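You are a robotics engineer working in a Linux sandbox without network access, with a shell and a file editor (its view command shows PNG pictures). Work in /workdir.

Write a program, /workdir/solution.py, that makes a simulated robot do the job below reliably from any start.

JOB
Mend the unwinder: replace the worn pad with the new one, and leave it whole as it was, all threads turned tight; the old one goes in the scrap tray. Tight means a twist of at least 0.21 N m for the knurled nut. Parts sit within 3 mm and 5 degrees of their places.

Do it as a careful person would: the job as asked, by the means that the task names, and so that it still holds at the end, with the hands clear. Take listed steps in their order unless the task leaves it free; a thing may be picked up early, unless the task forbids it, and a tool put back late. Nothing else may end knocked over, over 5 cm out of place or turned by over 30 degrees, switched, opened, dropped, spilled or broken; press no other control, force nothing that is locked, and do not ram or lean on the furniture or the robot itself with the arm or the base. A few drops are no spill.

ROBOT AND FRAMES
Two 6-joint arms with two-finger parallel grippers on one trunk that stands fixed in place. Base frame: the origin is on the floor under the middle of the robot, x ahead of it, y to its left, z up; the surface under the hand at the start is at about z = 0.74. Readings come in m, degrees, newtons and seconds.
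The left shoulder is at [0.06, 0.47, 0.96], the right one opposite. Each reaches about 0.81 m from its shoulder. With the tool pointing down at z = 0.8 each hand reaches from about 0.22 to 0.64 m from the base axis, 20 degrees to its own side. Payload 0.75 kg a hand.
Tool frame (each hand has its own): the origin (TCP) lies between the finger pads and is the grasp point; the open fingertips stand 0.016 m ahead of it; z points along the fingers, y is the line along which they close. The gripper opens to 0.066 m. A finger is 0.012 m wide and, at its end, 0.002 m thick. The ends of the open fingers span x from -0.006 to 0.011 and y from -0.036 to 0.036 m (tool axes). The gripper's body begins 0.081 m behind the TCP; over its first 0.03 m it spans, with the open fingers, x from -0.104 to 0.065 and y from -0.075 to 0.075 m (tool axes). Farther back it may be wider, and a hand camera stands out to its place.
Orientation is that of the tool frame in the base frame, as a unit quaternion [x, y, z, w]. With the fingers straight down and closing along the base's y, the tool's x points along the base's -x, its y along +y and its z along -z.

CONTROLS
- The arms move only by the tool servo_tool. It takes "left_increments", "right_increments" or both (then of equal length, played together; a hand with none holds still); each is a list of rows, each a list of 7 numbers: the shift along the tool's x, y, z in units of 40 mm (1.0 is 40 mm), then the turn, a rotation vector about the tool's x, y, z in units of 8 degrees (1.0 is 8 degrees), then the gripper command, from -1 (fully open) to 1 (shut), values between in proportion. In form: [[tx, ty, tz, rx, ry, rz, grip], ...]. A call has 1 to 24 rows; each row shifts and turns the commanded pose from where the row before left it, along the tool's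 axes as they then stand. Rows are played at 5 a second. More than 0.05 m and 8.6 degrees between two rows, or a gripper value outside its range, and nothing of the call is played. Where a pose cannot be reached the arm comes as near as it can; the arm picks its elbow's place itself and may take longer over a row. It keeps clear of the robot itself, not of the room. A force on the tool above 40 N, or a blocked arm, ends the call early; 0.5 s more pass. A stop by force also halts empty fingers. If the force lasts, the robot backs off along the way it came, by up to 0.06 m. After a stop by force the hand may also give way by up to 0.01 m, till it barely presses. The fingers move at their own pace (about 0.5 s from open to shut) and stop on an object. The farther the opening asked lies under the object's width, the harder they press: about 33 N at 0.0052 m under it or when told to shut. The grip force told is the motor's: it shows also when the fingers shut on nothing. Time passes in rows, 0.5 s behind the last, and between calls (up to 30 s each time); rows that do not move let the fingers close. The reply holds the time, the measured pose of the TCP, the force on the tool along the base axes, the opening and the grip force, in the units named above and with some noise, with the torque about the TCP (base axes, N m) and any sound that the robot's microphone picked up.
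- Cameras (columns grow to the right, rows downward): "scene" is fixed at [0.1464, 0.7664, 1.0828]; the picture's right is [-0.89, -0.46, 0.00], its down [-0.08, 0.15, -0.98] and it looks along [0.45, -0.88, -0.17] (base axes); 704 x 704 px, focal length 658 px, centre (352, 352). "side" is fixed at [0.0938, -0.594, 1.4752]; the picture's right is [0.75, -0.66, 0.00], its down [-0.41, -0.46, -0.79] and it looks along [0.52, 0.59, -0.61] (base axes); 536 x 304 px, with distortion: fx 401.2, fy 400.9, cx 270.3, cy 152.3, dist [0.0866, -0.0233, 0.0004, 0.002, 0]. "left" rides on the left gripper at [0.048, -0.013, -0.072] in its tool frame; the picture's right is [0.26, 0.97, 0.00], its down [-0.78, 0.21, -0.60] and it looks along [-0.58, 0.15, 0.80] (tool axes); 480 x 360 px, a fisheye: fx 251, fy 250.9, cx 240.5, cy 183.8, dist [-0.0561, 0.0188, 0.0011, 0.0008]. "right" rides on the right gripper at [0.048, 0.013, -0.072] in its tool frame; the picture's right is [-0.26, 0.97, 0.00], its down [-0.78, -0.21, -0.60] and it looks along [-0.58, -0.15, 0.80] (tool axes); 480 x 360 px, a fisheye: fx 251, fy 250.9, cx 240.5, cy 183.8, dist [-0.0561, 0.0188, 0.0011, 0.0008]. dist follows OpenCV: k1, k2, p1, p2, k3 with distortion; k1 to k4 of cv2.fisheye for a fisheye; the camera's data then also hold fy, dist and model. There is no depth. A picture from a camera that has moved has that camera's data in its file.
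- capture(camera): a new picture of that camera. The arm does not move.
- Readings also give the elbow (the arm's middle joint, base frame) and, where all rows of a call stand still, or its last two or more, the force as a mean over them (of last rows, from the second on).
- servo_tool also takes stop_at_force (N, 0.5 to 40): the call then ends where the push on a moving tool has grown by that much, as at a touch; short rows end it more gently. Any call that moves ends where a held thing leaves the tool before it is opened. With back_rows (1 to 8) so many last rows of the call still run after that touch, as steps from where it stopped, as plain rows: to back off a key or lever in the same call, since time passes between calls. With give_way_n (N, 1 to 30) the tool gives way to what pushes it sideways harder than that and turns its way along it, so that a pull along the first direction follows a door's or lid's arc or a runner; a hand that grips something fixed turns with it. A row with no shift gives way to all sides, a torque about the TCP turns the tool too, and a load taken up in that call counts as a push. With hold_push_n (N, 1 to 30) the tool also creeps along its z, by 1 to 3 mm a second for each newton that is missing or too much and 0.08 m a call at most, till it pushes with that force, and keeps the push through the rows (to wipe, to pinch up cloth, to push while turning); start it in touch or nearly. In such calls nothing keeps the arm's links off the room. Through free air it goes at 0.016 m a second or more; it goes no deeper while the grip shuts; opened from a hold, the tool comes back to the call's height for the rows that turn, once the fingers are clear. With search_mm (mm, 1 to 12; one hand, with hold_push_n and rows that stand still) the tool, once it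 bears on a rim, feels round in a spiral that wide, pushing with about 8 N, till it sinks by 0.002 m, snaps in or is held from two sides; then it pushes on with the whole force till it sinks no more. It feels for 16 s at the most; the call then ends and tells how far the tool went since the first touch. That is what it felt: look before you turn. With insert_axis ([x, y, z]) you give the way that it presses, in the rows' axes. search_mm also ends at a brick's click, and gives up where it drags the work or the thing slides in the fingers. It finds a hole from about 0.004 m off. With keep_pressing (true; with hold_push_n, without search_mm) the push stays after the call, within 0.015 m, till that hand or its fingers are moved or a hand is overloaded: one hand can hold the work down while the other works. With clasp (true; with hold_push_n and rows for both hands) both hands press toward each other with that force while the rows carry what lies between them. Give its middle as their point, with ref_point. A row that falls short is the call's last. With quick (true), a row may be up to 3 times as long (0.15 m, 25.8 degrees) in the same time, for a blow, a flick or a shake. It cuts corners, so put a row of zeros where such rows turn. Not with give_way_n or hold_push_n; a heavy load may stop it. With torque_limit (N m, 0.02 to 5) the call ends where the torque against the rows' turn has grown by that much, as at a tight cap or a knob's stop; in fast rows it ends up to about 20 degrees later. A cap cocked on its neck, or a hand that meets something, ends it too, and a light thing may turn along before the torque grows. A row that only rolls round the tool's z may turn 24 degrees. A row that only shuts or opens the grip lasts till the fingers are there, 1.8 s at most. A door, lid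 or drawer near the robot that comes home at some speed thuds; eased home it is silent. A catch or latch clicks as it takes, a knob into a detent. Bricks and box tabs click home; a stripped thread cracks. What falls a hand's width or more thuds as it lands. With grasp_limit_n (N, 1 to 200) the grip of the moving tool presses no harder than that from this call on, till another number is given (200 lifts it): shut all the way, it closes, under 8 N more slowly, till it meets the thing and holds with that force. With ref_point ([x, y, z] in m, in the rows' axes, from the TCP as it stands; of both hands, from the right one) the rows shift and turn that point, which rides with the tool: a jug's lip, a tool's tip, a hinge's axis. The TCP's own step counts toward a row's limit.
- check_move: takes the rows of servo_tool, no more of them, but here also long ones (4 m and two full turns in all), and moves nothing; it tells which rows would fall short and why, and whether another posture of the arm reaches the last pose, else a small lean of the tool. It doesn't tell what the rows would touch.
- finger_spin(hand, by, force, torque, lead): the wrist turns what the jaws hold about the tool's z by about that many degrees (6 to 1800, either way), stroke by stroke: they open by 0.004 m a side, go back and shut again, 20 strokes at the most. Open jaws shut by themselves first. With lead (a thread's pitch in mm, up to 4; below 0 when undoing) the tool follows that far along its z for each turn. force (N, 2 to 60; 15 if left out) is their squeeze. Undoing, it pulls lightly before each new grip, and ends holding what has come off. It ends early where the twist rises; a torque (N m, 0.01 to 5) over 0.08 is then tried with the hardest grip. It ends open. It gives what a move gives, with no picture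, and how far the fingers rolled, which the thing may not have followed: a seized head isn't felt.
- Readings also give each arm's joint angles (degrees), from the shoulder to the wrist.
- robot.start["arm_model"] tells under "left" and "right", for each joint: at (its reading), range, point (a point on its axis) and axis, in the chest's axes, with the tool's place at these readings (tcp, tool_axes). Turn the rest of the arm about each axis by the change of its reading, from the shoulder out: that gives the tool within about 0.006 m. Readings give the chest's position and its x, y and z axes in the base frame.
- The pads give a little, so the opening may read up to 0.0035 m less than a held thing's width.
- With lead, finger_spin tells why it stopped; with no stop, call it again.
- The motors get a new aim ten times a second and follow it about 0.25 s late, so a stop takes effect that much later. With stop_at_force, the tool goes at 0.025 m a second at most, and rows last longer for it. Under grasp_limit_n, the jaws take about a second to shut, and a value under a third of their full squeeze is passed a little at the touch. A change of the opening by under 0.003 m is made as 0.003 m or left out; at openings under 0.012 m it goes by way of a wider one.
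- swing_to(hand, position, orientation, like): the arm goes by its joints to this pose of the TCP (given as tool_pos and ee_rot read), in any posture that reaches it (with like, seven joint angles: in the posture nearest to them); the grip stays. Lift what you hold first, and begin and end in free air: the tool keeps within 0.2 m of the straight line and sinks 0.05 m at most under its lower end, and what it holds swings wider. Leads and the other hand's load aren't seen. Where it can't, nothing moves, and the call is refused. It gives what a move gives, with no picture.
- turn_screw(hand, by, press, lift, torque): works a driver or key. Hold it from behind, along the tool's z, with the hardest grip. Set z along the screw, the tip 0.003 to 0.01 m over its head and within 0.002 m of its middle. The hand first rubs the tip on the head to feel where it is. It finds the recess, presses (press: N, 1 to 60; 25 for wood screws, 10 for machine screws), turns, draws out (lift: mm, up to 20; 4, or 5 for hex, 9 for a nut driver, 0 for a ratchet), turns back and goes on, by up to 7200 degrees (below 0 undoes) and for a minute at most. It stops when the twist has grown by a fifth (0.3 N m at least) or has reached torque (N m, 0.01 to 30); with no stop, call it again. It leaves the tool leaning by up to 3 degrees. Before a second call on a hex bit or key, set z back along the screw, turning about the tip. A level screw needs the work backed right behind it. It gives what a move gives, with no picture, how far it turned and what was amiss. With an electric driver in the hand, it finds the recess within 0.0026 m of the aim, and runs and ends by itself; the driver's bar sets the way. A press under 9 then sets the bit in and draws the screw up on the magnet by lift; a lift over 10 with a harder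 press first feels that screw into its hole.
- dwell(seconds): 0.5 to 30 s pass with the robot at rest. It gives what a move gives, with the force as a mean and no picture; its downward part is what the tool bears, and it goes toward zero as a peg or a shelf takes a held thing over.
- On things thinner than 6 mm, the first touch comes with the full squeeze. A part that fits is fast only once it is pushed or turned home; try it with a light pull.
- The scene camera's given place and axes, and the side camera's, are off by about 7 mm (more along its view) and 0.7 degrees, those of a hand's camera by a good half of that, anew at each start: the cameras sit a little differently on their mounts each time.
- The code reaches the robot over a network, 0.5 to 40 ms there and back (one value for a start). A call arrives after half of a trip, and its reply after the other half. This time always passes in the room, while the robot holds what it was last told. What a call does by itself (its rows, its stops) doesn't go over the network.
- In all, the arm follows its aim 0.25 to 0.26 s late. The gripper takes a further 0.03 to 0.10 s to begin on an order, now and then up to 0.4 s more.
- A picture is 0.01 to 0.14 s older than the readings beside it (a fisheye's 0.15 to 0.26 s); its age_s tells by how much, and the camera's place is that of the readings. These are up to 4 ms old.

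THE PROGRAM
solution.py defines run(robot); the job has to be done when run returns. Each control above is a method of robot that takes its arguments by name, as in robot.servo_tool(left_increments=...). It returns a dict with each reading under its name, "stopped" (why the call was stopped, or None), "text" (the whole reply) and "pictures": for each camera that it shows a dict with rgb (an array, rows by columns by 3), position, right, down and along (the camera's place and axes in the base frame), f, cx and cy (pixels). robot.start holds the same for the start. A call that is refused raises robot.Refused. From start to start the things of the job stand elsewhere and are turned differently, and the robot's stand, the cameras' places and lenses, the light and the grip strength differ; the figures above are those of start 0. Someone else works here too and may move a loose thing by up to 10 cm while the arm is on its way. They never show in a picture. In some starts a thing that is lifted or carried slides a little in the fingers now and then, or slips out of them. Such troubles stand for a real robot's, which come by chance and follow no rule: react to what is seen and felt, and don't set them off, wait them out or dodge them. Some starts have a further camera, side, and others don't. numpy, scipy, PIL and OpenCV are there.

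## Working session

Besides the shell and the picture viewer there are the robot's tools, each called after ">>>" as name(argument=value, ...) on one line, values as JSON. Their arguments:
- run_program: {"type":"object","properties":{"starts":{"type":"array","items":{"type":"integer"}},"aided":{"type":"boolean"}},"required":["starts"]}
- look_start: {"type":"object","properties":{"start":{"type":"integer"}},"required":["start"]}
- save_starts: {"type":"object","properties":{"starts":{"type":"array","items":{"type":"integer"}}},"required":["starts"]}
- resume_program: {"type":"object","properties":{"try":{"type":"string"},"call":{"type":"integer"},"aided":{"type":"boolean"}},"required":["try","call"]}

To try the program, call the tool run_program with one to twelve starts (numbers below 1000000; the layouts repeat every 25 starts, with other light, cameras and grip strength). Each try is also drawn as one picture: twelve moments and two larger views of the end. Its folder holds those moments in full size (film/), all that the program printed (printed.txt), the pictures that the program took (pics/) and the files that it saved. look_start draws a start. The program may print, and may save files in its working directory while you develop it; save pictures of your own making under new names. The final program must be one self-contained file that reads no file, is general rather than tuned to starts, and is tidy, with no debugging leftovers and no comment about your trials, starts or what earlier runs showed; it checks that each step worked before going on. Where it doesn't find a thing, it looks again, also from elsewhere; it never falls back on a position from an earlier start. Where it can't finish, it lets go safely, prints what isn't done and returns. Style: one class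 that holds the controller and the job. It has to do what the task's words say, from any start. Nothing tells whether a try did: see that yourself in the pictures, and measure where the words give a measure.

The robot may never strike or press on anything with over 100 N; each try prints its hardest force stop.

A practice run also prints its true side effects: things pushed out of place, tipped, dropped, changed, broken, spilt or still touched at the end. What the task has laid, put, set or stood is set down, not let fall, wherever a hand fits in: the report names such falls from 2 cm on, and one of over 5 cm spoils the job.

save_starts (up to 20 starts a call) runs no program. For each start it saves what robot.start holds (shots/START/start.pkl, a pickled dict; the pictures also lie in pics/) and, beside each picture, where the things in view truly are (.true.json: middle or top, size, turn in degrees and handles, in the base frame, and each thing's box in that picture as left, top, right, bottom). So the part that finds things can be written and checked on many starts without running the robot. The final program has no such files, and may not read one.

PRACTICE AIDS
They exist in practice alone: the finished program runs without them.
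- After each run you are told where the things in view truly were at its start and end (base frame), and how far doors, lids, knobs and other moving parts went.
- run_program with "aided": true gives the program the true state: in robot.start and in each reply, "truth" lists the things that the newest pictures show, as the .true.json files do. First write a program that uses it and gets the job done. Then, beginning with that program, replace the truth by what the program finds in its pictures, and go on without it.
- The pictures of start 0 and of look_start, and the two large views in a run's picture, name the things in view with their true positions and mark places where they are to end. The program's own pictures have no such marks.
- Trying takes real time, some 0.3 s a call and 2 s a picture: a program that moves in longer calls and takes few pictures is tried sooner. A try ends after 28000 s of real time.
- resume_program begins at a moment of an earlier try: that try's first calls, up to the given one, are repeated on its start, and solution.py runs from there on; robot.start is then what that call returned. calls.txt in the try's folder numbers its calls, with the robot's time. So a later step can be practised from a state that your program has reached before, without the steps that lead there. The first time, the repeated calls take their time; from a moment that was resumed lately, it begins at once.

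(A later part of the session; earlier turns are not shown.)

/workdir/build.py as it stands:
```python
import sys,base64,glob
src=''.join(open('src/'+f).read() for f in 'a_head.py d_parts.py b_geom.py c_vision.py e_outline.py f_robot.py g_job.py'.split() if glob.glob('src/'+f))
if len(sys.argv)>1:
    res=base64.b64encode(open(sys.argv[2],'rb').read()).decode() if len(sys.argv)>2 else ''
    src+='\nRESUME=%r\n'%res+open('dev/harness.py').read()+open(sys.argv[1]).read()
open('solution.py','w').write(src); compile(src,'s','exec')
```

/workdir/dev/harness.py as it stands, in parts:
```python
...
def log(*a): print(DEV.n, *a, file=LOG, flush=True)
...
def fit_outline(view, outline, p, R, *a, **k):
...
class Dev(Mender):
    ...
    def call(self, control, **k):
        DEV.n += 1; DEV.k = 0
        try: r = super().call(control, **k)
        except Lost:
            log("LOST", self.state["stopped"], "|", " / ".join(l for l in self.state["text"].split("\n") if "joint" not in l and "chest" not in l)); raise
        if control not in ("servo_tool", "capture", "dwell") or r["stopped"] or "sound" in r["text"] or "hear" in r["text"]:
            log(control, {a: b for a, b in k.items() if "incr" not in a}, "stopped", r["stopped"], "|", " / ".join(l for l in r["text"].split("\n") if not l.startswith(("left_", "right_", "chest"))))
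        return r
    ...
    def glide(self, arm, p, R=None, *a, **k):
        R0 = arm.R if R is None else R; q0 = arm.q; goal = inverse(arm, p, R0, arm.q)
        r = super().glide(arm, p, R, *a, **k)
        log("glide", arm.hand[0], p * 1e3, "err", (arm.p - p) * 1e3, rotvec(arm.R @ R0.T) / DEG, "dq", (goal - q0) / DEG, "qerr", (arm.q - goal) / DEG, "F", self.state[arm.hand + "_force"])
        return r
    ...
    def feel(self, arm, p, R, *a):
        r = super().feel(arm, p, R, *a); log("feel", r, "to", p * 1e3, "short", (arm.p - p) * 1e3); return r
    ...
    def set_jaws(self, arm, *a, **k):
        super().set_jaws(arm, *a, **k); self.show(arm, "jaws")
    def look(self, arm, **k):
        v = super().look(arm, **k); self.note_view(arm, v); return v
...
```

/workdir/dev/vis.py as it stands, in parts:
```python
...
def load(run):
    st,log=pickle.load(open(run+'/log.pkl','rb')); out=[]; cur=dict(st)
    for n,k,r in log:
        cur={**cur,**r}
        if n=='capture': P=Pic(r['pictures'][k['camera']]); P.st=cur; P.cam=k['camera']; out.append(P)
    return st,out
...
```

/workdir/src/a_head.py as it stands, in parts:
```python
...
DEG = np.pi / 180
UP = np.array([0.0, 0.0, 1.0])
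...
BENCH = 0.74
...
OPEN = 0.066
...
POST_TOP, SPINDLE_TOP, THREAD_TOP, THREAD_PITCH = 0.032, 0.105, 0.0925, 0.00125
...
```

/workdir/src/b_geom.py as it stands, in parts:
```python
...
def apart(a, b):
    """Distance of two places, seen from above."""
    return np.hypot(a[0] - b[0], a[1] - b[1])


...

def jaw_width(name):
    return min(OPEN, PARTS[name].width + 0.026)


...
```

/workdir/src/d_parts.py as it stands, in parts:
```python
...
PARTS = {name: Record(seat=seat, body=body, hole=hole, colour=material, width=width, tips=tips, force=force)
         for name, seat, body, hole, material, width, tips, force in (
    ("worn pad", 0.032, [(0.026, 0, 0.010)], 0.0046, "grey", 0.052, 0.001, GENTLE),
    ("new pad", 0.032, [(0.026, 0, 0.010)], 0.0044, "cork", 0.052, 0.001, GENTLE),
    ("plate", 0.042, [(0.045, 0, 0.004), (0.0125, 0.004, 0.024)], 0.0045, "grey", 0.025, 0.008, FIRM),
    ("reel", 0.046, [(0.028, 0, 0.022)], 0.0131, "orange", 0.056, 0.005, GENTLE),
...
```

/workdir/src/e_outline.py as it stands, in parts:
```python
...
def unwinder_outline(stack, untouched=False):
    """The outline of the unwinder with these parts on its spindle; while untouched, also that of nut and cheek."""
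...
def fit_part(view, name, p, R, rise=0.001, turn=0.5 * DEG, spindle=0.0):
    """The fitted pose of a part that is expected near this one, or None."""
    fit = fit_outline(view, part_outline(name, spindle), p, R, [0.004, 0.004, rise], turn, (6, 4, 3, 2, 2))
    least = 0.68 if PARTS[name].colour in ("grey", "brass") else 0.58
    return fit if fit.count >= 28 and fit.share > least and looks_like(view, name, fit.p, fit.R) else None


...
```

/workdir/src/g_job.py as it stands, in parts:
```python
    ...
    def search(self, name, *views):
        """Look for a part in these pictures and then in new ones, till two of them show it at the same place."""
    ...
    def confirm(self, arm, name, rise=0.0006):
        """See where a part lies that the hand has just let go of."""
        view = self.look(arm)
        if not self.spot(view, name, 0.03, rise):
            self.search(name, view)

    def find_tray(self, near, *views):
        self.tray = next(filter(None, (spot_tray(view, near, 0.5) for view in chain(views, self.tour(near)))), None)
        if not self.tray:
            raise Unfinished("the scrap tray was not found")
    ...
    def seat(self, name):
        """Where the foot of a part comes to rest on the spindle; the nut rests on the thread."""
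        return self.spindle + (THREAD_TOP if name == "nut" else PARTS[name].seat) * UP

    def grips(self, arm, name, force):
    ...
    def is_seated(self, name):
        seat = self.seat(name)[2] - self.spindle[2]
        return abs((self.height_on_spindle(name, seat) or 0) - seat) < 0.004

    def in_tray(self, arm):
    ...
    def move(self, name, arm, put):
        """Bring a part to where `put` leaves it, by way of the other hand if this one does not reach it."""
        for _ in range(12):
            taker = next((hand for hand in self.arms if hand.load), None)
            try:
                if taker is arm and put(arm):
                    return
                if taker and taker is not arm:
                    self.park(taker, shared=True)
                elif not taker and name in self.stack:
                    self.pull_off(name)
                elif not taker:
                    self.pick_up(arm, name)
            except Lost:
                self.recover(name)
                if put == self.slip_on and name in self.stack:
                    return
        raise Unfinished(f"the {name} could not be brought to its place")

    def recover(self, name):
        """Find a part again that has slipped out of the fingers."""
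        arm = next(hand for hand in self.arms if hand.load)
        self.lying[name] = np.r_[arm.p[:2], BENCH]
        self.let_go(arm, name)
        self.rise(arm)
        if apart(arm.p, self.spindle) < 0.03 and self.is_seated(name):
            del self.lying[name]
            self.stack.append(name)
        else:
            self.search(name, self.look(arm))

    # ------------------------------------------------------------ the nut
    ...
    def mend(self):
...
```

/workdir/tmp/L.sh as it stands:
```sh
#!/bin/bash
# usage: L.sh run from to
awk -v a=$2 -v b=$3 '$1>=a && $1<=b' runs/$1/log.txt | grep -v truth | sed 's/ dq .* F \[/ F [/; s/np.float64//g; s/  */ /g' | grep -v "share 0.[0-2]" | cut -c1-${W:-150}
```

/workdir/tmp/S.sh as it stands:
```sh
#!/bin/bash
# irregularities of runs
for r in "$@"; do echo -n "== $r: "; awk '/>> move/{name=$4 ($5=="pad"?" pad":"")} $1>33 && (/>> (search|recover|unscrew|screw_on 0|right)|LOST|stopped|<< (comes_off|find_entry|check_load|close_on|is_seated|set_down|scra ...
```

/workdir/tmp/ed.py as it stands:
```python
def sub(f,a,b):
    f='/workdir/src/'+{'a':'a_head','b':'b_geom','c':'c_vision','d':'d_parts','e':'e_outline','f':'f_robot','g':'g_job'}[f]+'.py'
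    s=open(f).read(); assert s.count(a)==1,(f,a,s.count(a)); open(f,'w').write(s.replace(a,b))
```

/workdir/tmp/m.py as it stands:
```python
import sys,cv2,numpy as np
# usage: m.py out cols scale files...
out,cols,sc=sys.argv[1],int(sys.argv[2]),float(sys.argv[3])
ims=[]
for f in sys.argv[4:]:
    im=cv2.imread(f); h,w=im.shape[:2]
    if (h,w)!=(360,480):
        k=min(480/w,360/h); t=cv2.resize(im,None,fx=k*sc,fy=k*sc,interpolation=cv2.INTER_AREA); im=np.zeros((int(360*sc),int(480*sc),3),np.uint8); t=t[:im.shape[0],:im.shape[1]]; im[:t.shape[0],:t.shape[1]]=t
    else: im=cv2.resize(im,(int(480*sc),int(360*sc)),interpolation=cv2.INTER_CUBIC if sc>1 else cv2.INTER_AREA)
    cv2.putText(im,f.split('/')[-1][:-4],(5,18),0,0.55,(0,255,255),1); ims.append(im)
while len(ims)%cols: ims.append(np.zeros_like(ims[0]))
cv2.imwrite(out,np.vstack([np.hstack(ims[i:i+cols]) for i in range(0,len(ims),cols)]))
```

```bash
cd /workdir && for x in "018_start0 600" "018_start1 262" "019_start0 638" "019_start3 581" "021_start13 461" "021_start20 117" "025_start43 129" "025_start59 197"; do set -- $x; echo "== $x"; W=150 tmp/L.sh $1 $(($2-2)) $(($2+8)) | grep -E "jaws|>>|<<|LOST|glide" | head -12; done; ls runs/021_start20
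```

```text
== 018_start0 600
598 glide r [ 613.37 -263.71 789.91] err [1.2 2.08 1.38] [ 0.28 -0.33 0.04] F [1.0, 1.1, 3.2]
599 glide r [ 613.37 -263.71 775.91] err [-0.44 -0.3 -0.62] [-0.05 -0.12 0.07] F [-1.6, -0.4, 2.9]
600 LOST stopped in row 2 (right hand): the held thing left the tool; the commanded pose is now the measured one | clock: 758.0 / left_tool_pos: [0.33
600 >> recover worn pad t=758
601 jaws right p [ 614.64 -262.03 771.72] z [ 15.81 6.03 -54.74] q [19.02 50.89 66.98 3.62 45.5 3.21] F [0.0, -0.2, -0.5] T [-0.04, 0.01, 0.03] op 0.0
602 glide r [ 614.64 -262.03 806.72] err [-1.04 -0.98 0.3 ] [-0.09 -0.03 -0.2 ] F [2.1, 0.8, -6.0]
603 glide r [ 613.6 -263.02 888. ] err [ 0.21 -0.93 -0.88] [-0.28 0.07 -0.19] F [2.0, 0.9, -5.7]
605 << recover None
606 glide l [ 300. 370. 1000.] err [-2.82 1.56 3.96] [-0.88 -1.11 -0.1 ] F [6.0, -3.1, 1.2]
606 >> pick_up right worn pad t=768
606 >> plan_grasp right worn pad [ 618.74 -272.71 740.33] t=768
606 << plan_grasp ((0.3395319042108203), 0.20943951023931956)
== 018_start1 262
262 LOST stopped in row 6 (right hand): the held thing left the tool; the commanded pose is now the measured one | clock: 274.0 / left_tool_pos: [0.30
262 >> recover nut t=274
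263 jaws right p [494.69 -67.22 883.77] z [ 8.16 7.73 -56.18] q [43.06 46.24 52.8 -0.44 68.72 0.74] F [6.2, 8.1, 1.4] T [-0.25, 0.07, 0.01] op 0.0559 
264 glide r [494.69 -67.22 918.77] err [-0.83 -0.23 0.15] [-0.22 0.25 0.05] F [0.9, 2.1, -5.0]
264 >> is_seated nut t=277
264 >> height_on_spindle nut 0.09250000000000003 t=277
266 << height_on_spindle None
266 << is_seated False
268 >> search nut t=279
269 glide r [463.54 -96.09 930. ] err [0.79 0.75 2.5 ] [ 0.57 -0.55 -0.14] F [7.5, 6.3, -2.9]
== 019_start0 638
637 jaws left p [405.63 157.36 761.05] z [ 8.83 -7.99 -56.04] q [ 40.64 34.77 101.38 3.32 31.89 1.01] F [1.5, -2.0, -0.3] T [0.2, 0.02, -0.06] op 0.02
637 << close_on True
638 LOST stopped in row 6 (left hand): the held thing left the tool; the commanded pose is now the measured one | clock: 745.0 / left_tool_pos: [0.411
638 >> recover nut t=745
639 jaws left p [405.93 157.58 805.09] z [ 9. -8.18 -55.99] q [ 40.58 29. 101.15 3.39 37.68 0.99] F [-2.4, 2.6, 0.5] T [-0.14, -0.04, 0.02] op 0.056 0
640 glide l [405.93 157.58 840.09] err [-0.41 0.96 2.64] [-0.09 -0.24 0.2 ] F [1.3, 0.1, -6.0]
641 glide l [405.51 158.54 888. ] err [ 0.43 0.17 -0.61] [-0.07 -0.23 -0.13] F [2.6, -1.1, -6.1]
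643 >> search nut t=751
644 glide l [376.24 184.4 930. ] err [-0.38 0.17 0.82] [-0.2 -0.05 -0.23] F [1.8, -0.9, -4.1]
646 << search None
646 << recover None
646 >> pick_up left nut t=753
== 019_start3 581
580 << check_load False
581 LOST stopped in row 4 (left hand): the held thing left the tool; the commanded pose is now the measured one | clock: 706.9 / left_tool_pos: [0.545
581 >> recover cheek t=707
582 jaws left p [546.34 146.7 889.28] z [ 9.91 -6.56 -56.05] q [33.79 43.31 57.27 0.96 67.16 -1.8 ] F [-4.8, 4.5, -2.0] T [-0.15, -0.06, 0.02] op 0.04
583 glide l [546.34 146.7 924.28] err [-0.49 0.33 0.7 ] [-0.07 -0.06 0. ] F [2.3, -1.3, -5.1]
583 >> is_seated cheek t=710
583 >> height_on_spindle cheek 0.06799999999999995 t=710
585 << height_on_spindle 0.06674827314362664
585 << is_seated True
585 << recover None
585 >> pull_off cheek t=711
586 jaws left p [545.85 147.03 924.98] z [ 9.96 -6.63 -56.03] q [33.78 41.8 53.17 1. 72.7 -1.82] F [3.0, -1.4, -5.7] T [-0.13, -0.25, -0.01] op 0.0497
== 021_start13 461
460 jaws left p [292.27 128.55 764.49] z [ 6.92 -10.6 -55.88] q [ 56.23 27.74 114.79 1.92 22.88 -1. ] F [2.8, -5.1, 0.4] T [0.14, 0.04, -0.02] op 0.05
460 << close_on True
461 LOST stopped in row 8 (left hand): the held thing left the tool; the commanded pose is now the measured one | clock: 549.8 / left_tool_pos: [0.293
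461 >> recover reel t=550
462 jaws left p [292.73 129.7 824.14] z [ 7.1 -10.61 -55.86] q [ 56.15 18.97 114. 1.52 32.41 -0.59] F [0.2, 0.4, 0.0] T [-0.11, -0.12, 0.0] op 0.0658 
463 glide l [292.73 129.7 859.14] err [-0.16 0.78 3.14] [-0.21 -0.24 0.2 ] F [0.6, -0.6, -5.6]
464 glide l [292.57 130.48 888. ] err [0.31 0.21 0.31] [-0.03 -0.12 -0.05] F [0.2, -0.7, -6.0]
466 >> search reel t=555
467 glide l [270.19 162.61 930. ] err [-0.36 0.9 0.18] [-0.37 0.03 0.04] F [0.7, -0.4, -5.2]
469 << search None
469 << recover None
469 >> pick_up left reel t=558
== 021_start20 117
117 LOST stopped in row 5 (left hand): the held thing left the tool; the commanded pose is now the measured one | clock: 161.9 / left_tool_pos: [0.489
117 >> recover nut t=162
118 jaws left p [488.92 144. 887.74] z [ 9.68 -7.14 -56.02] q [37.14 33.14 75.82 -0.87 59.7 1.01] F [3.7, -2.1, 0.8] T [0.03, 0.17, 0.03] op 0.0556 0.
119 glide l [488.92 144. 922.74] err [-1.55 1.41 1.59] [-0.18 -0.13 0.06] F [0.7, -1.5, -5.8]
119 >> is_seated nut t=165
119 >> height_on_spindle nut 0.09250000000000003 t=165
121 << height_on_spindle None
121 << is_seated False
123 >> search nut t=167
124 glide l [456.55 168.43 930. ] err [ 1.2 -1.79 -0.48] [-0.16 0.03 -0.11] F [-9.2, 6.3, -2.1]
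== 025_start43 129
129 LOST stopped in row 5 (left hand): the held thing left the tool; the commanded pose is now the measured one | clock: 178.4 / left_tool_pos: [0.477
129 >> recover nut t=178
130 jaws left p [477.43 160.65 886.67] z [ 8.67 -6.42 -56.27] q [36.61 30.33 80.75 -1.52 59.02 1.81] F [3.2, -2.2, 0.8] T [0.09, 0.25, 0.01] op 0.0558
131 glide l [477.43 160.65 921.67] err [-1.34 0.14 0.82] [-0.35 -0.23 -0.1 ] F [0.5, -1.2, -6.4]
131 >> is_seated nut t=182
131 >> height_on_spindle nut 0.09250000000000003 t=182
133 << height_on_spindle 0.09371481393289238
133 << is_seated True
133 << recover None
133 >> pull_off nut t=182
134 jaws left p [476.09 160.79 922.49] z [ 8.88 -6.78 -56.2 ] q [36.63 27.6 78.23 -1.34 63.9 1.68] F [1.1, -1.3, -5.8] T [-0.13, -0.24, 0.01] op 0.055
135 glide l [477.42 159.51 888. ] err [ 0.95 -0.37 1.85] [-0. 0.06 0.09] F [1.7, -1.0, 3.6]
== 025_start59 197
196 jaws left p [475.9 99.18 807.95] z [ 9.1 -8.12 -55.98] q [41.99 43.29 73.49 0.78 49.47 -1.4 ] F [1.7, -0.7, 2.9] T [0.19, 0.07, -0.02] op 0.0549 1
196 << close_on True
197 LOST stopped in row 8 (left hand): the held thing left the tool; the commanded pose is now the measured one | clock: 248.1 / left_tool_pos: [0.476
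197 >> recover reel t=248
198 jaws left p [475.21 98.42 862.14] z [ 8.7 -8.36 -56.01] q [41.93 38.8 70.63 1.33 57. -1.81] F [1.5, -1.4, 0.8] T [0.03, -0.06, 0.0] op 0.0661 0.1
199 glide l [475.21 98.42 897.14] err [-1.26 1.35 -0.12] [ 0.11 0.11 -0.01] F [1.4, -0.4, -5.6]
199 >> is_seated reel t=251
199 >> height_on_spindle reel 0.04600000000000004 t=251
201 << height_on_spindle 0.0468461575992527
201 << is_seated True
201 << recover None
201 >> pull_off reel t=252
calls.txt
film.png
log.txt
printed.txt
solution.py
v000_0.jpg
v000_1.jpg
v004_0.jpg
v007_0.jpg
v010_0.jpg
v013_0.jpg
v016_0.jpg
v021_0.jpg
v024_0.jpg
v027_0.jpg
v030_0.jpg
v033_0.jpg
v038_0.jpg
v042_0.jpg
v054_0.jpg
v060_0.jpg
v067_0.jpg
v074_0.jpg
v081_0.jpg
v088_0.jpg
v095_0.jpg
v108_0.jpg
v121_0.jpg
v123_0.jpg
v126_0.jpg
v129_0.jpg
v132_0.jpg
v135_0.jpg
v138_0.jpg
v141_0.jpg
v144_0.jpg
v148_0.jpg
v151_0.jpg
v154_0.jpg
v157_0.jpg
v160_0.jpg
v163_0.jpg
v166_0.jpg
views.pkl
```

```bash
cd /workdir && cat runs/018_start1/printed.txt; W=150 tmp/L.sh 018_start1 262 330 | grep -E ">>|<<|LOST|END" | head -20; python3 tmp/m.py tmp/a.png 2 0.6 runs/018_start1/v266_0.jpg runs/018_start1/v268_0.jpg runs/021_start20/v121_0.jpg runs/021_start20/v126_0.jpg
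```

```text
Stopped: the nut is out of reach. Not done: take off the nut, take off the cheek, take off the reel, take off the plate, scrap the worn pad, fit the new pad, fit the plate, fit the reel, fit the cheek, fit the nut, screw the nut on, tighten the nut.
262 LOST stopped in row 6 (right hand): the held thing left the tool; the commanded pose is now the measured one | clock: 274.0 / left_tool_pos: [0.30
262 >> recover nut t=274
264 >> is_seated nut t=277
264 >> height_on_spindle nut 0.09250000000000003 t=277
266 << height_on_spindle None
266 << is_seated False
268 >> search nut t=279
274 << search None
274 << recover None
274 >> pick_up right nut t=284
274 >> plan_grasp right nut [ 702.05 -180.33 740.11] t=284
274 << plan_grasp None
277 END t=289
```

View /workdir/tmp/a.png

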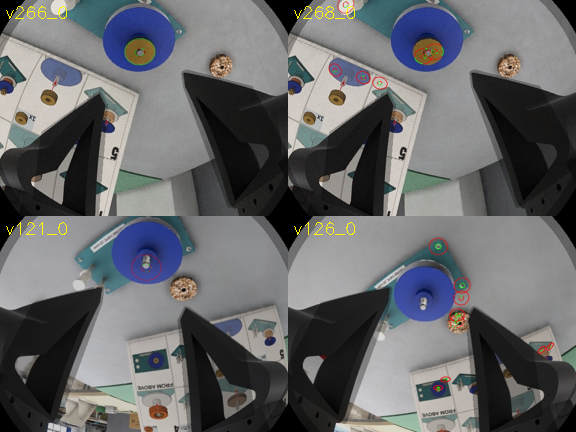

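```bash
cd /workdir && awk '$1>=258 && $1<=274' runs/018_start1/log.txt | grep -v "share 0.[0-3]" | cut -c1-330; grep -n "def height_on_spindle" -A12 runs/018_start1/solution.py; grep -n "def search" -A14 runs/018_start1/solution.py
```

```text
258   press p [495.81 -65.42 852.89] moved [ 0.78  0.48 -5.01] lag [0.25 0.2  0.33] F [2.0, 0.8, 3.9]
258 feel True to [495.56 -65.62 852.55] short [0.25 0.2  0.33]
258 settle True calls 0 err [0.25 0.2  1.33] [ 0.19 -0.11  0.38]
259 jaws right p [495.4  -65.35 852.  ] z [  8.63   8.22 -56.04] q [43.14 47.81 56.12 -0.41 63.12  0.78] F [-10.6, -10.3, 2.4] T [0.15, -0.3, -0.01] op 0.0283 33.2
259 << close_on True
260   press p [494.99 -65.33 852.31] moved [-0.41  0.02  0.31] lag [-0.41  0.02 -5.69] F [-1.9, -1.0, -15.1]
261   press p [494.29 -65.91 854.23] moved [-0.7  -0.58  1.92] lag [-1.11 -0.56 -9.78] F [-1.9, -2.2, -18.7]
261 feel True to [495.4  -65.35 864.  ] short [-1.11 -0.56 -9.78]
262 LOST stopped in row 6 (right hand): the held thing left the tool; the commanded pose is now the measured one | clock: 274.0 / left_tool_pos: [0.3071, 0.3758, 1.0005] / left_ee_rot: [0.222, 0.975, 0.01, 0.023] / left_force: [-0.1, 0.0, -0.4] / left_ft_torque: [0.04, -0.08, -0.02] / left_opening: 0.066 / left_grip_force: 0.1 /
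262 >> recover nut t=274
263 jaws right p [494.69 -67.22 883.77] z [  8.16   7.73 -56.18] q [43.06 46.24 52.8  -0.44 68.72  0.74] F [6.2, 8.1, 1.4] T [-0.25, 0.07, 0.01] op 0.0559 0.0
264 glide r [494.69 -67.22 918.77] err [-0.83 -0.23  0.15] [-0.22  0.25  0.05] dq [-0.   -1.08 -4.72 -0.01  5.8   0.01] qerr [ 0.03  0.11 -0.27  0.02  0.5  -0.02] F [0.9, 2.1, -5.0]
264 >> is_seated nut t=277
264 >> height_on_spindle nut 0.09250000000000003 t=277
266   fit v266_0.jpg fit_part n 89 share 0.93 p [492.35 -67.78 831.9 ] moved [-2.32 -1.33 -0.13] [0.2  0.17 0.  ]
266 << height_on_spindle None
266 << is_seated False
268 >> search nut t=279
269 glide r [463.54 -96.09 930.  ] err [0.79 0.75 2.5 ] [ 0.57 -0.55 -0.14] dq [ 0.01 -1.3  -0.46 -0.16 12.72  0.51] qerr [-0.01 -0.55  0.54  0.04 -0.78  0.12] F [7.5, 6.3, -2.9]
271   fit v271_0.jpg fit_part n 43 share 0.45 p [696.75 -35.12 740.05] moved [0.05 0.48 0.05] [ 0.06 -0.1   0.  ]
271   fit v271_0.jpg fit_part n 39 share 0.41 p [539.08 -28.76 740.03] moved [-0.42  2.04  0.03] [-0.05 -0.    0.  ]
272 glide r [ 479.2  -113.73  930.  ] err [ 0.26 -0.92 -0.17] [-0.18  0.16  0.18] dq [-2.47  0.54 -0.52  0.02  0.68 25.27] qerr [-0.08  0.13 -0.21 -0.04  0.31 -0.26] F [-11.3, -8.5, -2.4]
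274   fit v274_0.jpg fit_part n 65 share 0.68 p [ 702.24 -181.77  740.08] moved [-0.46  3.83  0.08] [-0.1  -0.06 -0.  ]
274   fit v274_0.jpg fit_part n 66 share 0.69 p [ 702.05 -180.33  740.11] moved [-0.65 -1.93  0.11] [-0.04 -0.03 -0.  ]
274 << search None
274 << recover None
274 >> pick_up right nut t=284
274 >> plan_grasp right nut [ 702.05 -180.33  740.11] t=284
274 << plan_grasp None
1033:    def height_on_spindle(self, name, near):
1034-        """The height of a part's foot over the bench, if a picture shows it level on the spindle near that height."""
1035-        view, top = self.look(self.worker), PARTS[name].body[0][2]
1036-        fit = fit_part(view, name, self.spindle + near * UP, np.eye(3), 0.004, 1.5 * DEG, SPINDLE_TOP - near)
1037-        if not fit or fit.R[2, 2] < np.cos(4 * DEG):
1038-            return None
1039-        ray = fit.p + top * UP - view.p
1040-        p = view.p + ray * ((self.spindle - view.p)[:2] @ ray[:2]) / (ray[:2] @ ray[:2]) - top * UP
1041-        return p[2] - self.spindle[2] if np.linalg.norm(p - fit.p) < 0.006 else None
1042-
1043-    def is_seated(self, name, seat=None):
1044-        seat = seat or self.seat(name)[2] - self.spindle[2]
1045-        return abs((self.height_on_spindle(name, seat) or 0) - seat) < 0.0025
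833:    def search(self, name):
834-        if not any(self.spot(view, name, 0.35) for view in self.tour(self.lying[name])):
835-            raise Unfinished(f"the {name} was not found")
836-
837-    def sight_spindle(self):
838-        """Measure the spindle's place anew, from just over it."""
839-        view = self.look(self.worker)
840-        fit = fit_outline(view, unwinder_outline(self.stack), *self.unwinder, 0.003, 0.3 * DEG)
841-        if fit.count > 50 and fit.share > 0.7:
842-            self.spindle = fit.p
843-        return view
844-
845-    # ------------------------------------------------------------ finding room
846-
847-    def behind(self, p):
```

View /workdir/runs/018_start1/v266_0.jpg

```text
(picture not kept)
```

```bash
cd /workdir && PYTHONPATH=tmp python3 - <<'EOF'
from ed import sub
sub('g','''    def height_on_spindle(self, name, near):
        """The height of a part's foot over the bench, if a picture shows it level on the spindle near that height."""
        view, top = self.look(self.worker), PARTS[name].body[0][2]
        fit = fit_part(view, name, self.spindle + near * UP, np.eye(3), 0.004, 1.5 * DEG, SPINDLE_TOP - near)
        if not fit or fit.R[2, 2] < np.cos(4 * DEG):
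            return None
''','''    def fit_on_spindle(self, view, name, near):
        """The fitted pose of a part, if the picture shows it level on the spindle near that height."""
        fit = fit_part(view, name, self.spindle + near * UP, np.eye(3), 0.004, 1.5 * DEG, SPINDLE_TOP - near)
        return fit if fit and fit.R[2, 2] > np.cos(4 * DEG) else None

    def height_on_spindle(self, name, near):
        """The height of a part's foot over the bench, from where the line of sight to it meets the spindle."""
        view, top = self.look(self.worker), PARTS[name].body[0][2]
        fit = self.fit_on_spindle(view, name, near)
        if not fit:
            return None
''')
sub('g','''        seat = self.seat(name)[2] - self.spindle[2]
        return abs((self.height_on_spindle(name, seat) or 0) - seat) < 0.004
''','''        return abs((self.height_on_spindle(name, rest_height(name)) or 0) - rest_height(name)) < 0.004
''')
sub('g','''        """Where the foot of a part comes to rest on the spindle; the nut rests on the thread."""
        return self.spindle + (THREAD_TOP if name == "nut" else PARTS[name].seat) * UP
''','''        return self.spindle + rest_height(name) * UP
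''')
sub('b','''def jaw_width(name):
''','''def rest_height(name):
    """Where the foot of a part comes to rest on the spindle; the nut rests on the thread."""
    return THREAD_TOP if name == "nut" else PARTS[name].seat


def jaw_width(name):
''')
sub('g','''                if put == self.slip_on and name in self.stack:
''','''                if put == self.slip_on and name in self.stack and self.is_seated(name):
''')
sub('g','''        if apart(arm.p, self.spindle) < 0.03 and self.is_seated(name):
            del self.lying[name]
            self.stack.append(name)
        else:
            self.search(name, self.look(arm))
''','''        view = self.look(arm)
        if apart(arm.p, self.spindle) < 0.03 and self.fit_on_spindle(view, name, rest_height(name)):
            del self.lying[name]
            self.stack.append(name)
        else:
            self.search(name, view)
''')
sub('g','''        view = self.look(self.worker)
        fit = fit_outline(view, unwinder_outline(self.stack), *self.unwinder, 0.003, 0.3 * DEG)
        if fit.count > 50 and fit.share > 0.7:
            self.spindle = fit.p
        return view
''','''        fit = fit_outline(self.look(self.worker), unwinder_outline(self.stack), *self.unwinder, 0.003, 0.3 * DEG)
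        if fit.count > 50 and fit.share > 0.7:
            self.spindle = fit.p
''')
EOF
grep -n "sight_spindle" src/*.py; ls dev; cat > dev/drops2.py <<'EOF'

class Drop(Dev):
    done = set()
    def drop(self, arm, key):
        if arm.load and (arm.load.name, key) not in self.done:
            self.done.add((arm.load.name, key)); load, arm.load = arm.load, None
            log("FORCED DROP", load.name, key)
            self.set_jaws(arm, min(OPEN, PARTS[load.name].width + 0.008)); self.call("dwell", seconds=1.0)
            arm.load = load
            raise Lost
    def comes_off(self, arm):
        if (arm.load.name, "off") not in self.done:
            self.feel(arm, arm.p + (0.009 if arm.load.name == "nut" else 0.03) * UP, arm.R, 16)
            self.drop(arm, "off")
        return super().comes_off(arm)
    def close_on(self, arm, name, foot, *a):
        r = super().close_on(arm, name, foot, *a)
        if r and foot[2] < BENCH + 0.005 and (name, "up") not in self.done:
            del self.lying[name]
            self.glide(arm, arm.p + 0.04 * UP, step=0.01); self.drop(arm, "up")
        return r
def run(robot):
    m=Drop(robot); m.mend(); log("END t=%.0f" % m.state["clock"])
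EOF
python3 build.py dev/drops2.py
```

```text
src/g_job.py:83:    def sight_spindle(self):
src/g_job.py:183:        self.sight_spindle()
src/g_job.py:394:        self.sight_spindle()
base.py
e1.py
e10.py
e11.py
e12.py
e13.py
e14.py
e2.py
e3.py
e4.py
e5.py
e6.py
e7.py
e8.py
e9.py
full.py
harness.py
kin.py
vis.py
```

>>> run_program(starts=[26,28,32,30], aided=true)

```text
start 26: the program ran to its end; ended at 1270 s after 1163 calls; force stops 0; side effects: none; picture: runs/027_start26/film.png
truly, at the start (base frame, m): new pad middle [0.478, 0.11, 0.745], turned -148.0 degrees; reel plate middle [0.497, -0.066, 0.794], turned -105.0 degrees; bonding tape reel middle [0.497, -0.066, 0.797], turned -105.0 degrees; reel cheek middle [0.497, -0.066, 0.816], turned -105.0 degrees; knurled nut middle [0.497, -0.066, 0.832], turned -105.0 degrees; worn pad middle [0.497, -0.066, 0.777], turned -105.0 degrees; scrap tray top [0.427, -0.409, 0.743], turned -105.0 degrees; scrap tray middle [0.427, -0.409, 0.751], turned -105.0 degrees; leaflet middle [0.689, -0.22, 0.873], turned -97.0 degrees
truly, at the end (base frame, m): new pad middle [0.497, -0.065, 0.777], turned 177.0 degrees; reel plate middle [0.496, -0.066, 0.794], turned -102.0 degrees; bonding tape reel middle [0.497, -0.067, 0.797], turned -102.0 degrees; reel cheek middle [0.497, -0.066, 0.816], turned -106.0 degrees; knurled nut middle [0.497, -0.066, 0.832], turned 92.0 degrees; worn pad middle [0.429, -0.404, 0.748], turned -135.0 degrees; scrap tray top [0.428, -0.403, 0.743], turned -105.0 degrees; scrap tray middle [0.428, -0.403, 0.751], turned -105.0 degrees; leaflet middle [0.689, -0.22, 0.873], turned -97.0 degrees
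The unwinder is mended.

start 28: the program ran to its end; ended at 1240 s after 1152 calls; force stops 2, the hardest at 49 N; side effects: none; picture: runs/027_start28/film.png
truly, at the start (base frame, m): new pad middle [0.396, 0.279, 0.745], turned 96.0 degrees; reel plate middle [0.542, 0.14, 0.794], turned -78.0 degrees; bonding tape reel middle [0.542, 0.14, 0.797], turned -78.0 degrees; reel cheek middle [0.542, 0.14, 0.816], turned -78.0 degrees; knurled nut middle [0.542, 0.14, 0.832], turned -78.0 degrees; scrap tray top [0.637, -0.197, 0.743], turned -78.0 degrees
truly, at the end (base frame, m): new pad middle [0.542, 0.139, 0.777], turned 103.0 degrees; reel plate middle [0.542, 0.139, 0.794], turned -78.0 degrees; bonding tape reel middle [0.542, 0.139, 0.797], turned -88.0 degrees; reel cheek middle [0.542, 0.139, 0.816], turned -79.0 degrees; knurled nut middle [0.542, 0.14, 0.832], turned 7.0 degrees; worn pad middle [0.639, -0.198, 0.748], turned -139.0 degrees; scrap tray top [0.637, -0.198, 0.743], turned -77.0 degrees
The unwinder is mended.

start 32: the program ran to its end; ended at 1162 s after 1031 calls; force stops 0; side effects: none; picture: runs/027_start32/film.png
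truly, at the start (base frame, m): new pad middle [0.484, 0.293, 0.745], turned 40.0 degrees; reel plate middle [0.485, 0.142, 0.794], turned -76.0 degrees; bonding tape reel middle [0.485, 0.142, 0.797], turned -76.0 degrees; reel cheek middle [0.485, 0.142, 0.816], turned -76.0 degrees; knurled nut middle [0.485, 0.142, 0.832], turned -76.0 degrees; worn pad middle [0.485, 0.142, 0.777], turned -76.0 degrees; scrap tray top [0.587, -0.193, 0.743], turned -76.0 degrees; scrap tray middle [0.587, -0.193, 0.751], turned -76.0 degrees; leaflet middle [0.702, 0.156, 0.873], turned -78.0 degrees
truly, at the end (base frame, m): new pad middle [0.485, 0.142, 0.777], turned 25.0 degrees; reel plate middle [0.485, 0.142, 0.794], turned -75.0 degrees; bonding tape reel middle [0.485, 0.141, 0.797], turned -77.0 degrees; reel cheek middle [0.485, 0.142, 0.816], turned -79.0 degrees; knurled nut middle [0.485, 0.142, 0.832], turned -103.0 degrees; worn pad middle [0.591, -0.191, 0.748], turned -113.0 degrees; scrap tray top [0.588, -0.193, 0.743], turned -76.0 degrees; scrap tray middle [0.588, -0.193, 0.751], turned -76.0 degrees
The unwinder is mended.

start 30: the program ran to its end; ended at 1063 s after 991 calls; force stops 0; side effects: none; picture: runs/027_start30/film.png
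truly, at the start (base frame, m): new pad middle [0.543, 0.327, 0.745], turned -13.0 degrees; reel plate middle [0.495, 0.2, 0.794], turned -77.0 degrees; bonding tape reel middle [0.495, 0.2, 0.797], turned -77.0 degrees; reel cheek middle [0.495, 0.2, 0.816], turned -77.0 degrees; knurled nut middle [0.495, 0.2, 0.832], turned -77.0 degrees; scrap tray top [0.593, -0.136, 0.743], turned -77.0 degrees; scrap tray middle [0.593, -0.136, 0.751], turned -77.0 degrees; leaflet middle [0.759, 0.205, 0.873], turned -84.0 degrees
truly, at the end (base frame, m): new pad middle [0.495, 0.2, 0.777], turned -28.0 degrees; reel plate middle [0.494, 0.2, 0.794], turned -76.0 degrees; bonding tape reel middle [0.495, 0.2, 0.797], turned -73.0 degrees; reel cheek middle [0.494, 0.2, 0.816], turned -80.0 degrees; knurled nut middle [0.495, 0.2, 0.832], turned 88.0 degrees; worn pad middle [0.606, -0.138, 0.748], turned -133.0 degrees; scrap tray top [0.599, -0.142, 0.743], turned -77.0 degrees
The unwinder is mended.
```

```bash
cd /workdir; tmp/S.sh runs/027_* | sed 's/\[[a-z ]*\] [0-9]* settle False[^;]*;//g' | cut -c1-2200; grep -n "passed its limit" runs/027_start28/log.txt | cut -c1-150
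```

```text
== runs/027_start26: [nut] 206 recover nut t=247;[cheek] 269 recover cheek t=309;[reel] 336 recover reel t=382;[plate] 403 recover plate t=449;[worn pad] 470 recover worn pad t=519;[new pad] 535 search new pad t=591;[new pad] 554 recover new pad t=616;[new pad] 559 search new pad t=622;[plate] 661 recover plate t=744;[plate] 666 search plate t=749;[reel] 744 recover reel t=837;[reel] 749 search reel t=842;[cheek] 811 recover cheek t=912;[cheek] 816 search cheek t=917;[nut] 877 recover nut t=983;[nut] 882 search nut t=988;[nut] 917 find_entry False;[nut] 928 find_entry False;[nut] 937 find_entry False;[nut] 950 find_entry False;[nut] 961 find_entry False;[nut] 1146 END t=1270; twist: G 31 33 41 41 41 
== runs/027_start28: [] 129 servo_tool {} stopped stopped in row 8 (left hand): the force on t;[] 151 servo_tool {} stopped stopped in row 8 (left hand): the force on t;[nut] 197 recover nut t=255;[cheek] 253 recover cheek t=312;[reel] 313 recover reel t=372;[plate] 387 recover plate t=444;[worn pad] 457 recover worn pad t=515;[worn pad] 537 recover worn pad t=602;[worn pad] 542 search worn pad t=608;[new pad] 611 recover new pad t=685;[new pad] 616 search new pad t=691;[new pad] 631 search new pad t=705;[plate] 710 recover plate t=789;[plate] 715 search plate t=794;[reel] 795 recover reel t=872;[reel] 800 search reel t=878;[cheek] 858 recover cheek t=938;[cheek] 863 search cheek t=944;[nut] 923 recover nut t=1004;[nut] 928 search nut t=1010;[nut] 966 find_entry False;[nut] 977 find_entry False;[nut] 987 find_entry False;[nut] 998 find_entry False;[nut] 1137 END t=1240; twist: G 35 37 37 34 38 42 45 
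== runs/027_start30: [nut] 131 recover nut t=168;[cheek] 191 recover cheek t=226;[reel] 259 recover reel t=290;[plate] 328 recover plate t=359;[worn pad] 402 recover worn pad t=431;[worn pad] 471 recover worn pad t=506;[worn pad] 476 search worn pad t=512;[new pad] 536 recover new pad t=583;[new pad] 541 search new pad t=588;[plate] 613 recover plate t=662;[plate] 618 search plate t=667;[reel] 687 recover reel t=738;[reel] 692 search reel t=743;[cheek] 758 recover cheek t=810;[cheek] 763 search cheek t=816;[nut] 826 recover nut t=878;[nut] 831 search nut t=884;[nut] 979 END t=1063; twist: G 32 25 10 15 29 35 36 40 41 43 
== runs/027_start32: [nut] 148 recover nut t=204;[cheek] 207 recover cheek t=264;[reel] 270 recover reel t=327;[plate] 341 recover plate t=396;[worn pad] 413 recover worn pad t=469;[worn pad] 480 recover worn pad t=544;[worn pad] 485 search worn pad t=549;[new pad] 553 recover new pad t=634;[new pad] 558 search new pad t=640;[plate] 617 LOST stopped in row 6 (left hand): the held thing left the tool; t;[plate] 617 recover plate t=703;[plate] 622 search plate t=709;[plate] 643 recover plate t=740;[plate] 648 search plate t=745;[reel] 717 recover reel t=825;[reel] 722 search reel t=830;[cheek] 783 recover cheek t=894;[cheek] 788 search cheek t=899;[nut] 862 recover nut t=974;[nut] 867 search nut t=980;[nut] 1018 END t=1162; twist: G 24 17 15 24 29 35 38 40 32 39 42 44 
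175:129 servo_tool {} stopped stopped in row 8 (left hand): the force on the tool passed its limit at 49 N (the readings are from after the stop); the
197:151 servo_tool {} stopped stopped in row 8 (left hand): the force on the tool passed its limit at 48 N (the readings are from after the stop); the
```

```bash
cd /workdir && awk '$1>=108 && $1<=172' runs/027_start28/log.txt | grep -E "glide|settle|jaws|stopped|grip_nut" | sed 's/  */ /g' | cut -c1-240; sed -n '126,131p' runs/027_start28/calls.txt | cut -c1-300
```

```text
112 settle True calls 11 err [ 0.32 0.32 -0.98] [-0.12 -0.11 0.34]
113 jaws left p [541.68 144.83 848.86] z [ 0.16 -0.06 -57.3 ] q [ 34.16 56.35 39.31 0.88 83.81 -151.06] F [-17.1, 10.8, -3.8] T [-0.3, -0.35, -0.02] op 0.0281 32.9
113 << grip_nut 0.09136927135462436
114 >> grip_nut 0.09241093802129102 -2.6179938779914944 t=157
115 jaws left p [542.64 144.38 854.26] z [ 0.15 -0.28 -57.29] q [ 34.07 56.4 38.19 1.12 84.78 148.97] F [-6.7, 4.6, -2.1] T [0.18, 0.13, -0.03] op 0.0441 0.0
119 glide l [541.35 144.91 850.14] err [-1.11 1.45 -3.88] [ 0.12 0.37 -0.06] dq [ 0.07 0.06 0.9 -0.02 -0.15 -0.08] qerr [-0.1 -0.02 0.77 0.11 -0.39 -0.16] F [10.2, -6.7, 0.9]
127 settle True calls 9 err [-0.04 0.59 -0.69] [ 0.04 0.21 -0.06]
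128 jaws left p [541.08 144.87 849.54] z [ -0.15 0.02 -57.3 ] q [ 34.16 56.55 38.8 0.99 84.43 -151.49] F [-1.4, 2.6, 1.2] T [0.01, 0.22, 0.01] op 0.0281 33.0
128 << grip_nut 0.0917735766842267
129 servo_tool {} stopped stopped in row 8 (left hand): the force on the tool passed its limit at 49 N (the readings are from after the stop); the commanded pose is now the measured one | clock: 173.9 / left joints allow a turn about the to
129 >> grip_nut 0.09281524335089336 -2.6179938779914944 t=174
130 jaws left p [554.18 130.51 849.57] z [ 4.03 -3.04 -57.07] q [ 34.53 57.02 38.03 1.16 79.63 -19.56] F [-5.6, 3.0, -1.1] T [-0.23, -0.18, 0.01] op 0.0445 0.0
131 jaws left p [554.27 130.61 849.57] z [ 4.06 -3. -57.07] q [ 34.53 57.02 38.03 1.11 79.63 -19.56] F [-1.9, 0.7, -0.2] T [-0.11, -0.02, -0.01] op 0.0555 0.1
132 glide l [554.27 130.61 884.57] err [-1.23 1.32 1.79] [0.49 0.52 0.63] dq [-0. -0.56 -5.6 -0. 6.17 0.02] qerr [ 0.02 0.38 -1.13 -0.17 1.45 0.64] F [-6.5, 4.3, -3.9]
134 jaws left p [552.61 131.94 884.38] z [ 3.38 -2.5 -57.14] q [34.52 56.89 31.58 1.1 87.07 -0.06] F [15.1, -11.2, 1.5] T [0.25, 0.19, 0.02] op 0.0445 0.1
135 glide l [542.63 144.47 888. ] err [ 2.85 -2.07 10.48] [-0.43 -1.09 0.06] dq [-0.41 -0.28 -0.27 -0.16 4.74 -1.32] qerr [ 0.1 0.05 -2.1 -0.26 0.91 0.14] F [1.7, -0.7, -2.3]
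136 glide l [542.63 144.47 870.37] err [ -4.31 1.56 -12.85] [ 0.4 1.04 -0.08] dq [-0.1 -0.1 5.55 0.26 -4.32 -0.14] qerr [ 0.02 -0.02 2.49 0.26 -1.39 -0.07] F [8.4, -6.4, 1.9]
137 glide l [542.63 144.47 870.37] err [-0.81 1.84 -1.28] [0.5 0.18 0.11] dq [-0.02 0.02 -2.49 -0.26 1.39 0.07] qerr [ 0. -0.07 0.38 -0.32 0.12 0.12] F [6.3, -3.5, 0.6]
137 settle True calls 2 err [-0.81 1.84 -1.28] [0.5 0.18 0.11]
143 glide l [541.43 144.81 849.04] err [-3.21 2.19 -7.5 ] [0.19 0.6 0.14] dq [ 0.06 -0.26 5.76 0.19 -5.3 -0.01] qerr [-0.06 -0.35 2.11 0.19 -1.16 0.05] F [-1.8, 0.7, -3.3]
144 glide l [541.43 144.81 849.04] err [ 2.65 -1.54 7.6 ] [-0.46 -0.56 -0.24] dq [ 0.06 0.35 -2.11 -0.19 1.16 -0.05] qerr [-0.04 -0.04 -1.36 0.07 0.69 -0.29] F [1.3, -0.6, 1.5]
145 glide l [541.43 144.81 849.04] err [1.48 0.76 0.22] [ 0.1 -0.37 0.27] dq [ 0.04 0.04 1.36 -0.07 -0.69 0.29] qerr [-0.04 -0.03 0.02 -0.3 -0.23 0.26] F [-0.6, -0.7, 0.3]
149 settle True calls 7 err [ 0.36 0.49 -0.27] [-0.08 -0.13 0.08]
150 jaws left p [541.79 144.95 848.79] z [ 0.14 -0.12 -57.3 ] q [ 34.13 56.35 39.34 0.94 83.77 -151.29] F [7.3, -5.3, -0.1] T [0.04, 0.2, 0.02] op 0.0289 33.4
150 << grip_nut 0.09052312889052738
151 servo_tool {} stopped stopped in row 8 (left hand): the force on the tool passed its limit at 48 N (the readings are from after the stop); the commanded pose is now the measured one | clock: 198.6 / left joints allow a turn about the to
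151 >> grip_nut 0.09156479555719405 -2.6179938779914944 t=199
152 jaws left p [546.8 130.11 851.57] z [ 2.9 -2.16 -57.18] q [ 35.01 56.59 38.41 1.02 81.1 -39.3 ] F [-1.7, 1.5, -0.5] T [-0.16, -0.03, 0.03] op 0.0441 0.0
153 jaws left p [546.85 130.25 851.56] z [ 2.92 -2.11 -57.18] q [ 35.01 56.6 38.4 0.97 81.12 -39.29] F [-3.4, 2.3, -0.3] T [-0.16, -0.09, -0.02] op 0.0562 0.1
154 glide l [546.85 130.25 886.56] err [-0.61 0.59 4.52] [-0.07 -0. -0.03] dq [-0. -0.54 -5.65 0. 6.19 0. ] qerr [-0.03 -0.44 -0.01 0.06 0.41 -0.06] F [-4.0, 3.6, -3.0]
156 jaws left p [546.81 130.54 895.35] z [ 3.16 -2.26 -57.16] q [34.98 55.58 32.02 0.98 88.25 0.1 ] F [0.4, -0.4, -0.3] T [-0.01, 0.1, 0.01] op 0.0441 0.1
157 glide l [542.71 144.37 888. ] err [ 1.35 1.75 -4.86] [-0.07 0.24 0.18] dq [-0.87 1.1 -0.84 -0.04 3.62 -1.48] qerr [-0.28 0.29 0.37 0.2 -0.5 -0.1 ] F [-12.7, 8.3, -1.1]
158 glide l [542.71 144.37 870.52] err [ 1.05 -1.94 2.16] [-0.09 -0.21 -0.06] dq [ 0.28 -0.34 3.08 -0.2 -2.89 0.1 ] qerr [ 0.11 0.53 -1.45 -0.04 0.69 0.05] F [14.5, -9.4, 0.2]
158 settle True calls 1 err [ 1.05 -1.94 2.16] [-0.09 -0.21 -0.06]
164 glide l [541.69 144.58 850.05] err [-0.44 -1.75 1.51] [-0.01 0.17 -0.6 ] dq [-0.14 0.55 2.4 0.17 -3.06 -0.47] qerr [ 0.13 0.39 -1.04 0.11 0.79 -0.47] F [-3.8, 1.7, 2.0]
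167 glide l [541.69 144.58 850.05] err [ 4.83 -1.08 8.74] [-0.54 -1.17 0.16] dq [ 0.16 -0.39 -0.4 -0.12 -0.24 0.46] qerr [-0.11 -0.21 -1.24 -0.21 0.19 0.07] F [19.6, -13.0, -0.4]
168 glide l [541.69 144.58 850.05] err [-2.28 1.46 -3.04] [-0.04 0.63 -0.24] dq [ 0.11 0.21 1.24 0.21 -0.19 -0.07] qerr [-0.13 -0.26 1.08 0.41 -0.32 -0.41] F [-3.9, 3.0, 2.0]
170 glide l [541.69 144.58 850.05] err [-3.34 0.96 -6.68] [0.53 0.56 0.12] dq [ 0.07 0.27 0.75 -0.28 -0.07 0.31] qerr [ 0.15 0.02 1.25 -0.13 -0.51 0.28] F [5.1, -2.8, 2.8]
170 settle False calls 7 err [-3.34 0.96 -6.68] [0.53 0.56 0.12]
171 jaws left p [537.68 144.83 842.75] z [ -0.56 0.52 -57.29] q [ 34.41 56.58 40.05 0.8 83.77 -151. ] F [-3.4, 2.9, 4.8] T [-0.11, -0.12, 0.03] op 0.027 32.6
171 << grip_nut 0.09161975330564387
172 >> grip_nut 0.09266141997231053 -2.6179938779914944 t=223
126 170.0 s servo_tool
127 170.9 s servo_tool
128 171.8 s servo_tool
129 173.9 s servo_tool
130 175.6 s servo_tool
131 176.9 s servo_tool
```

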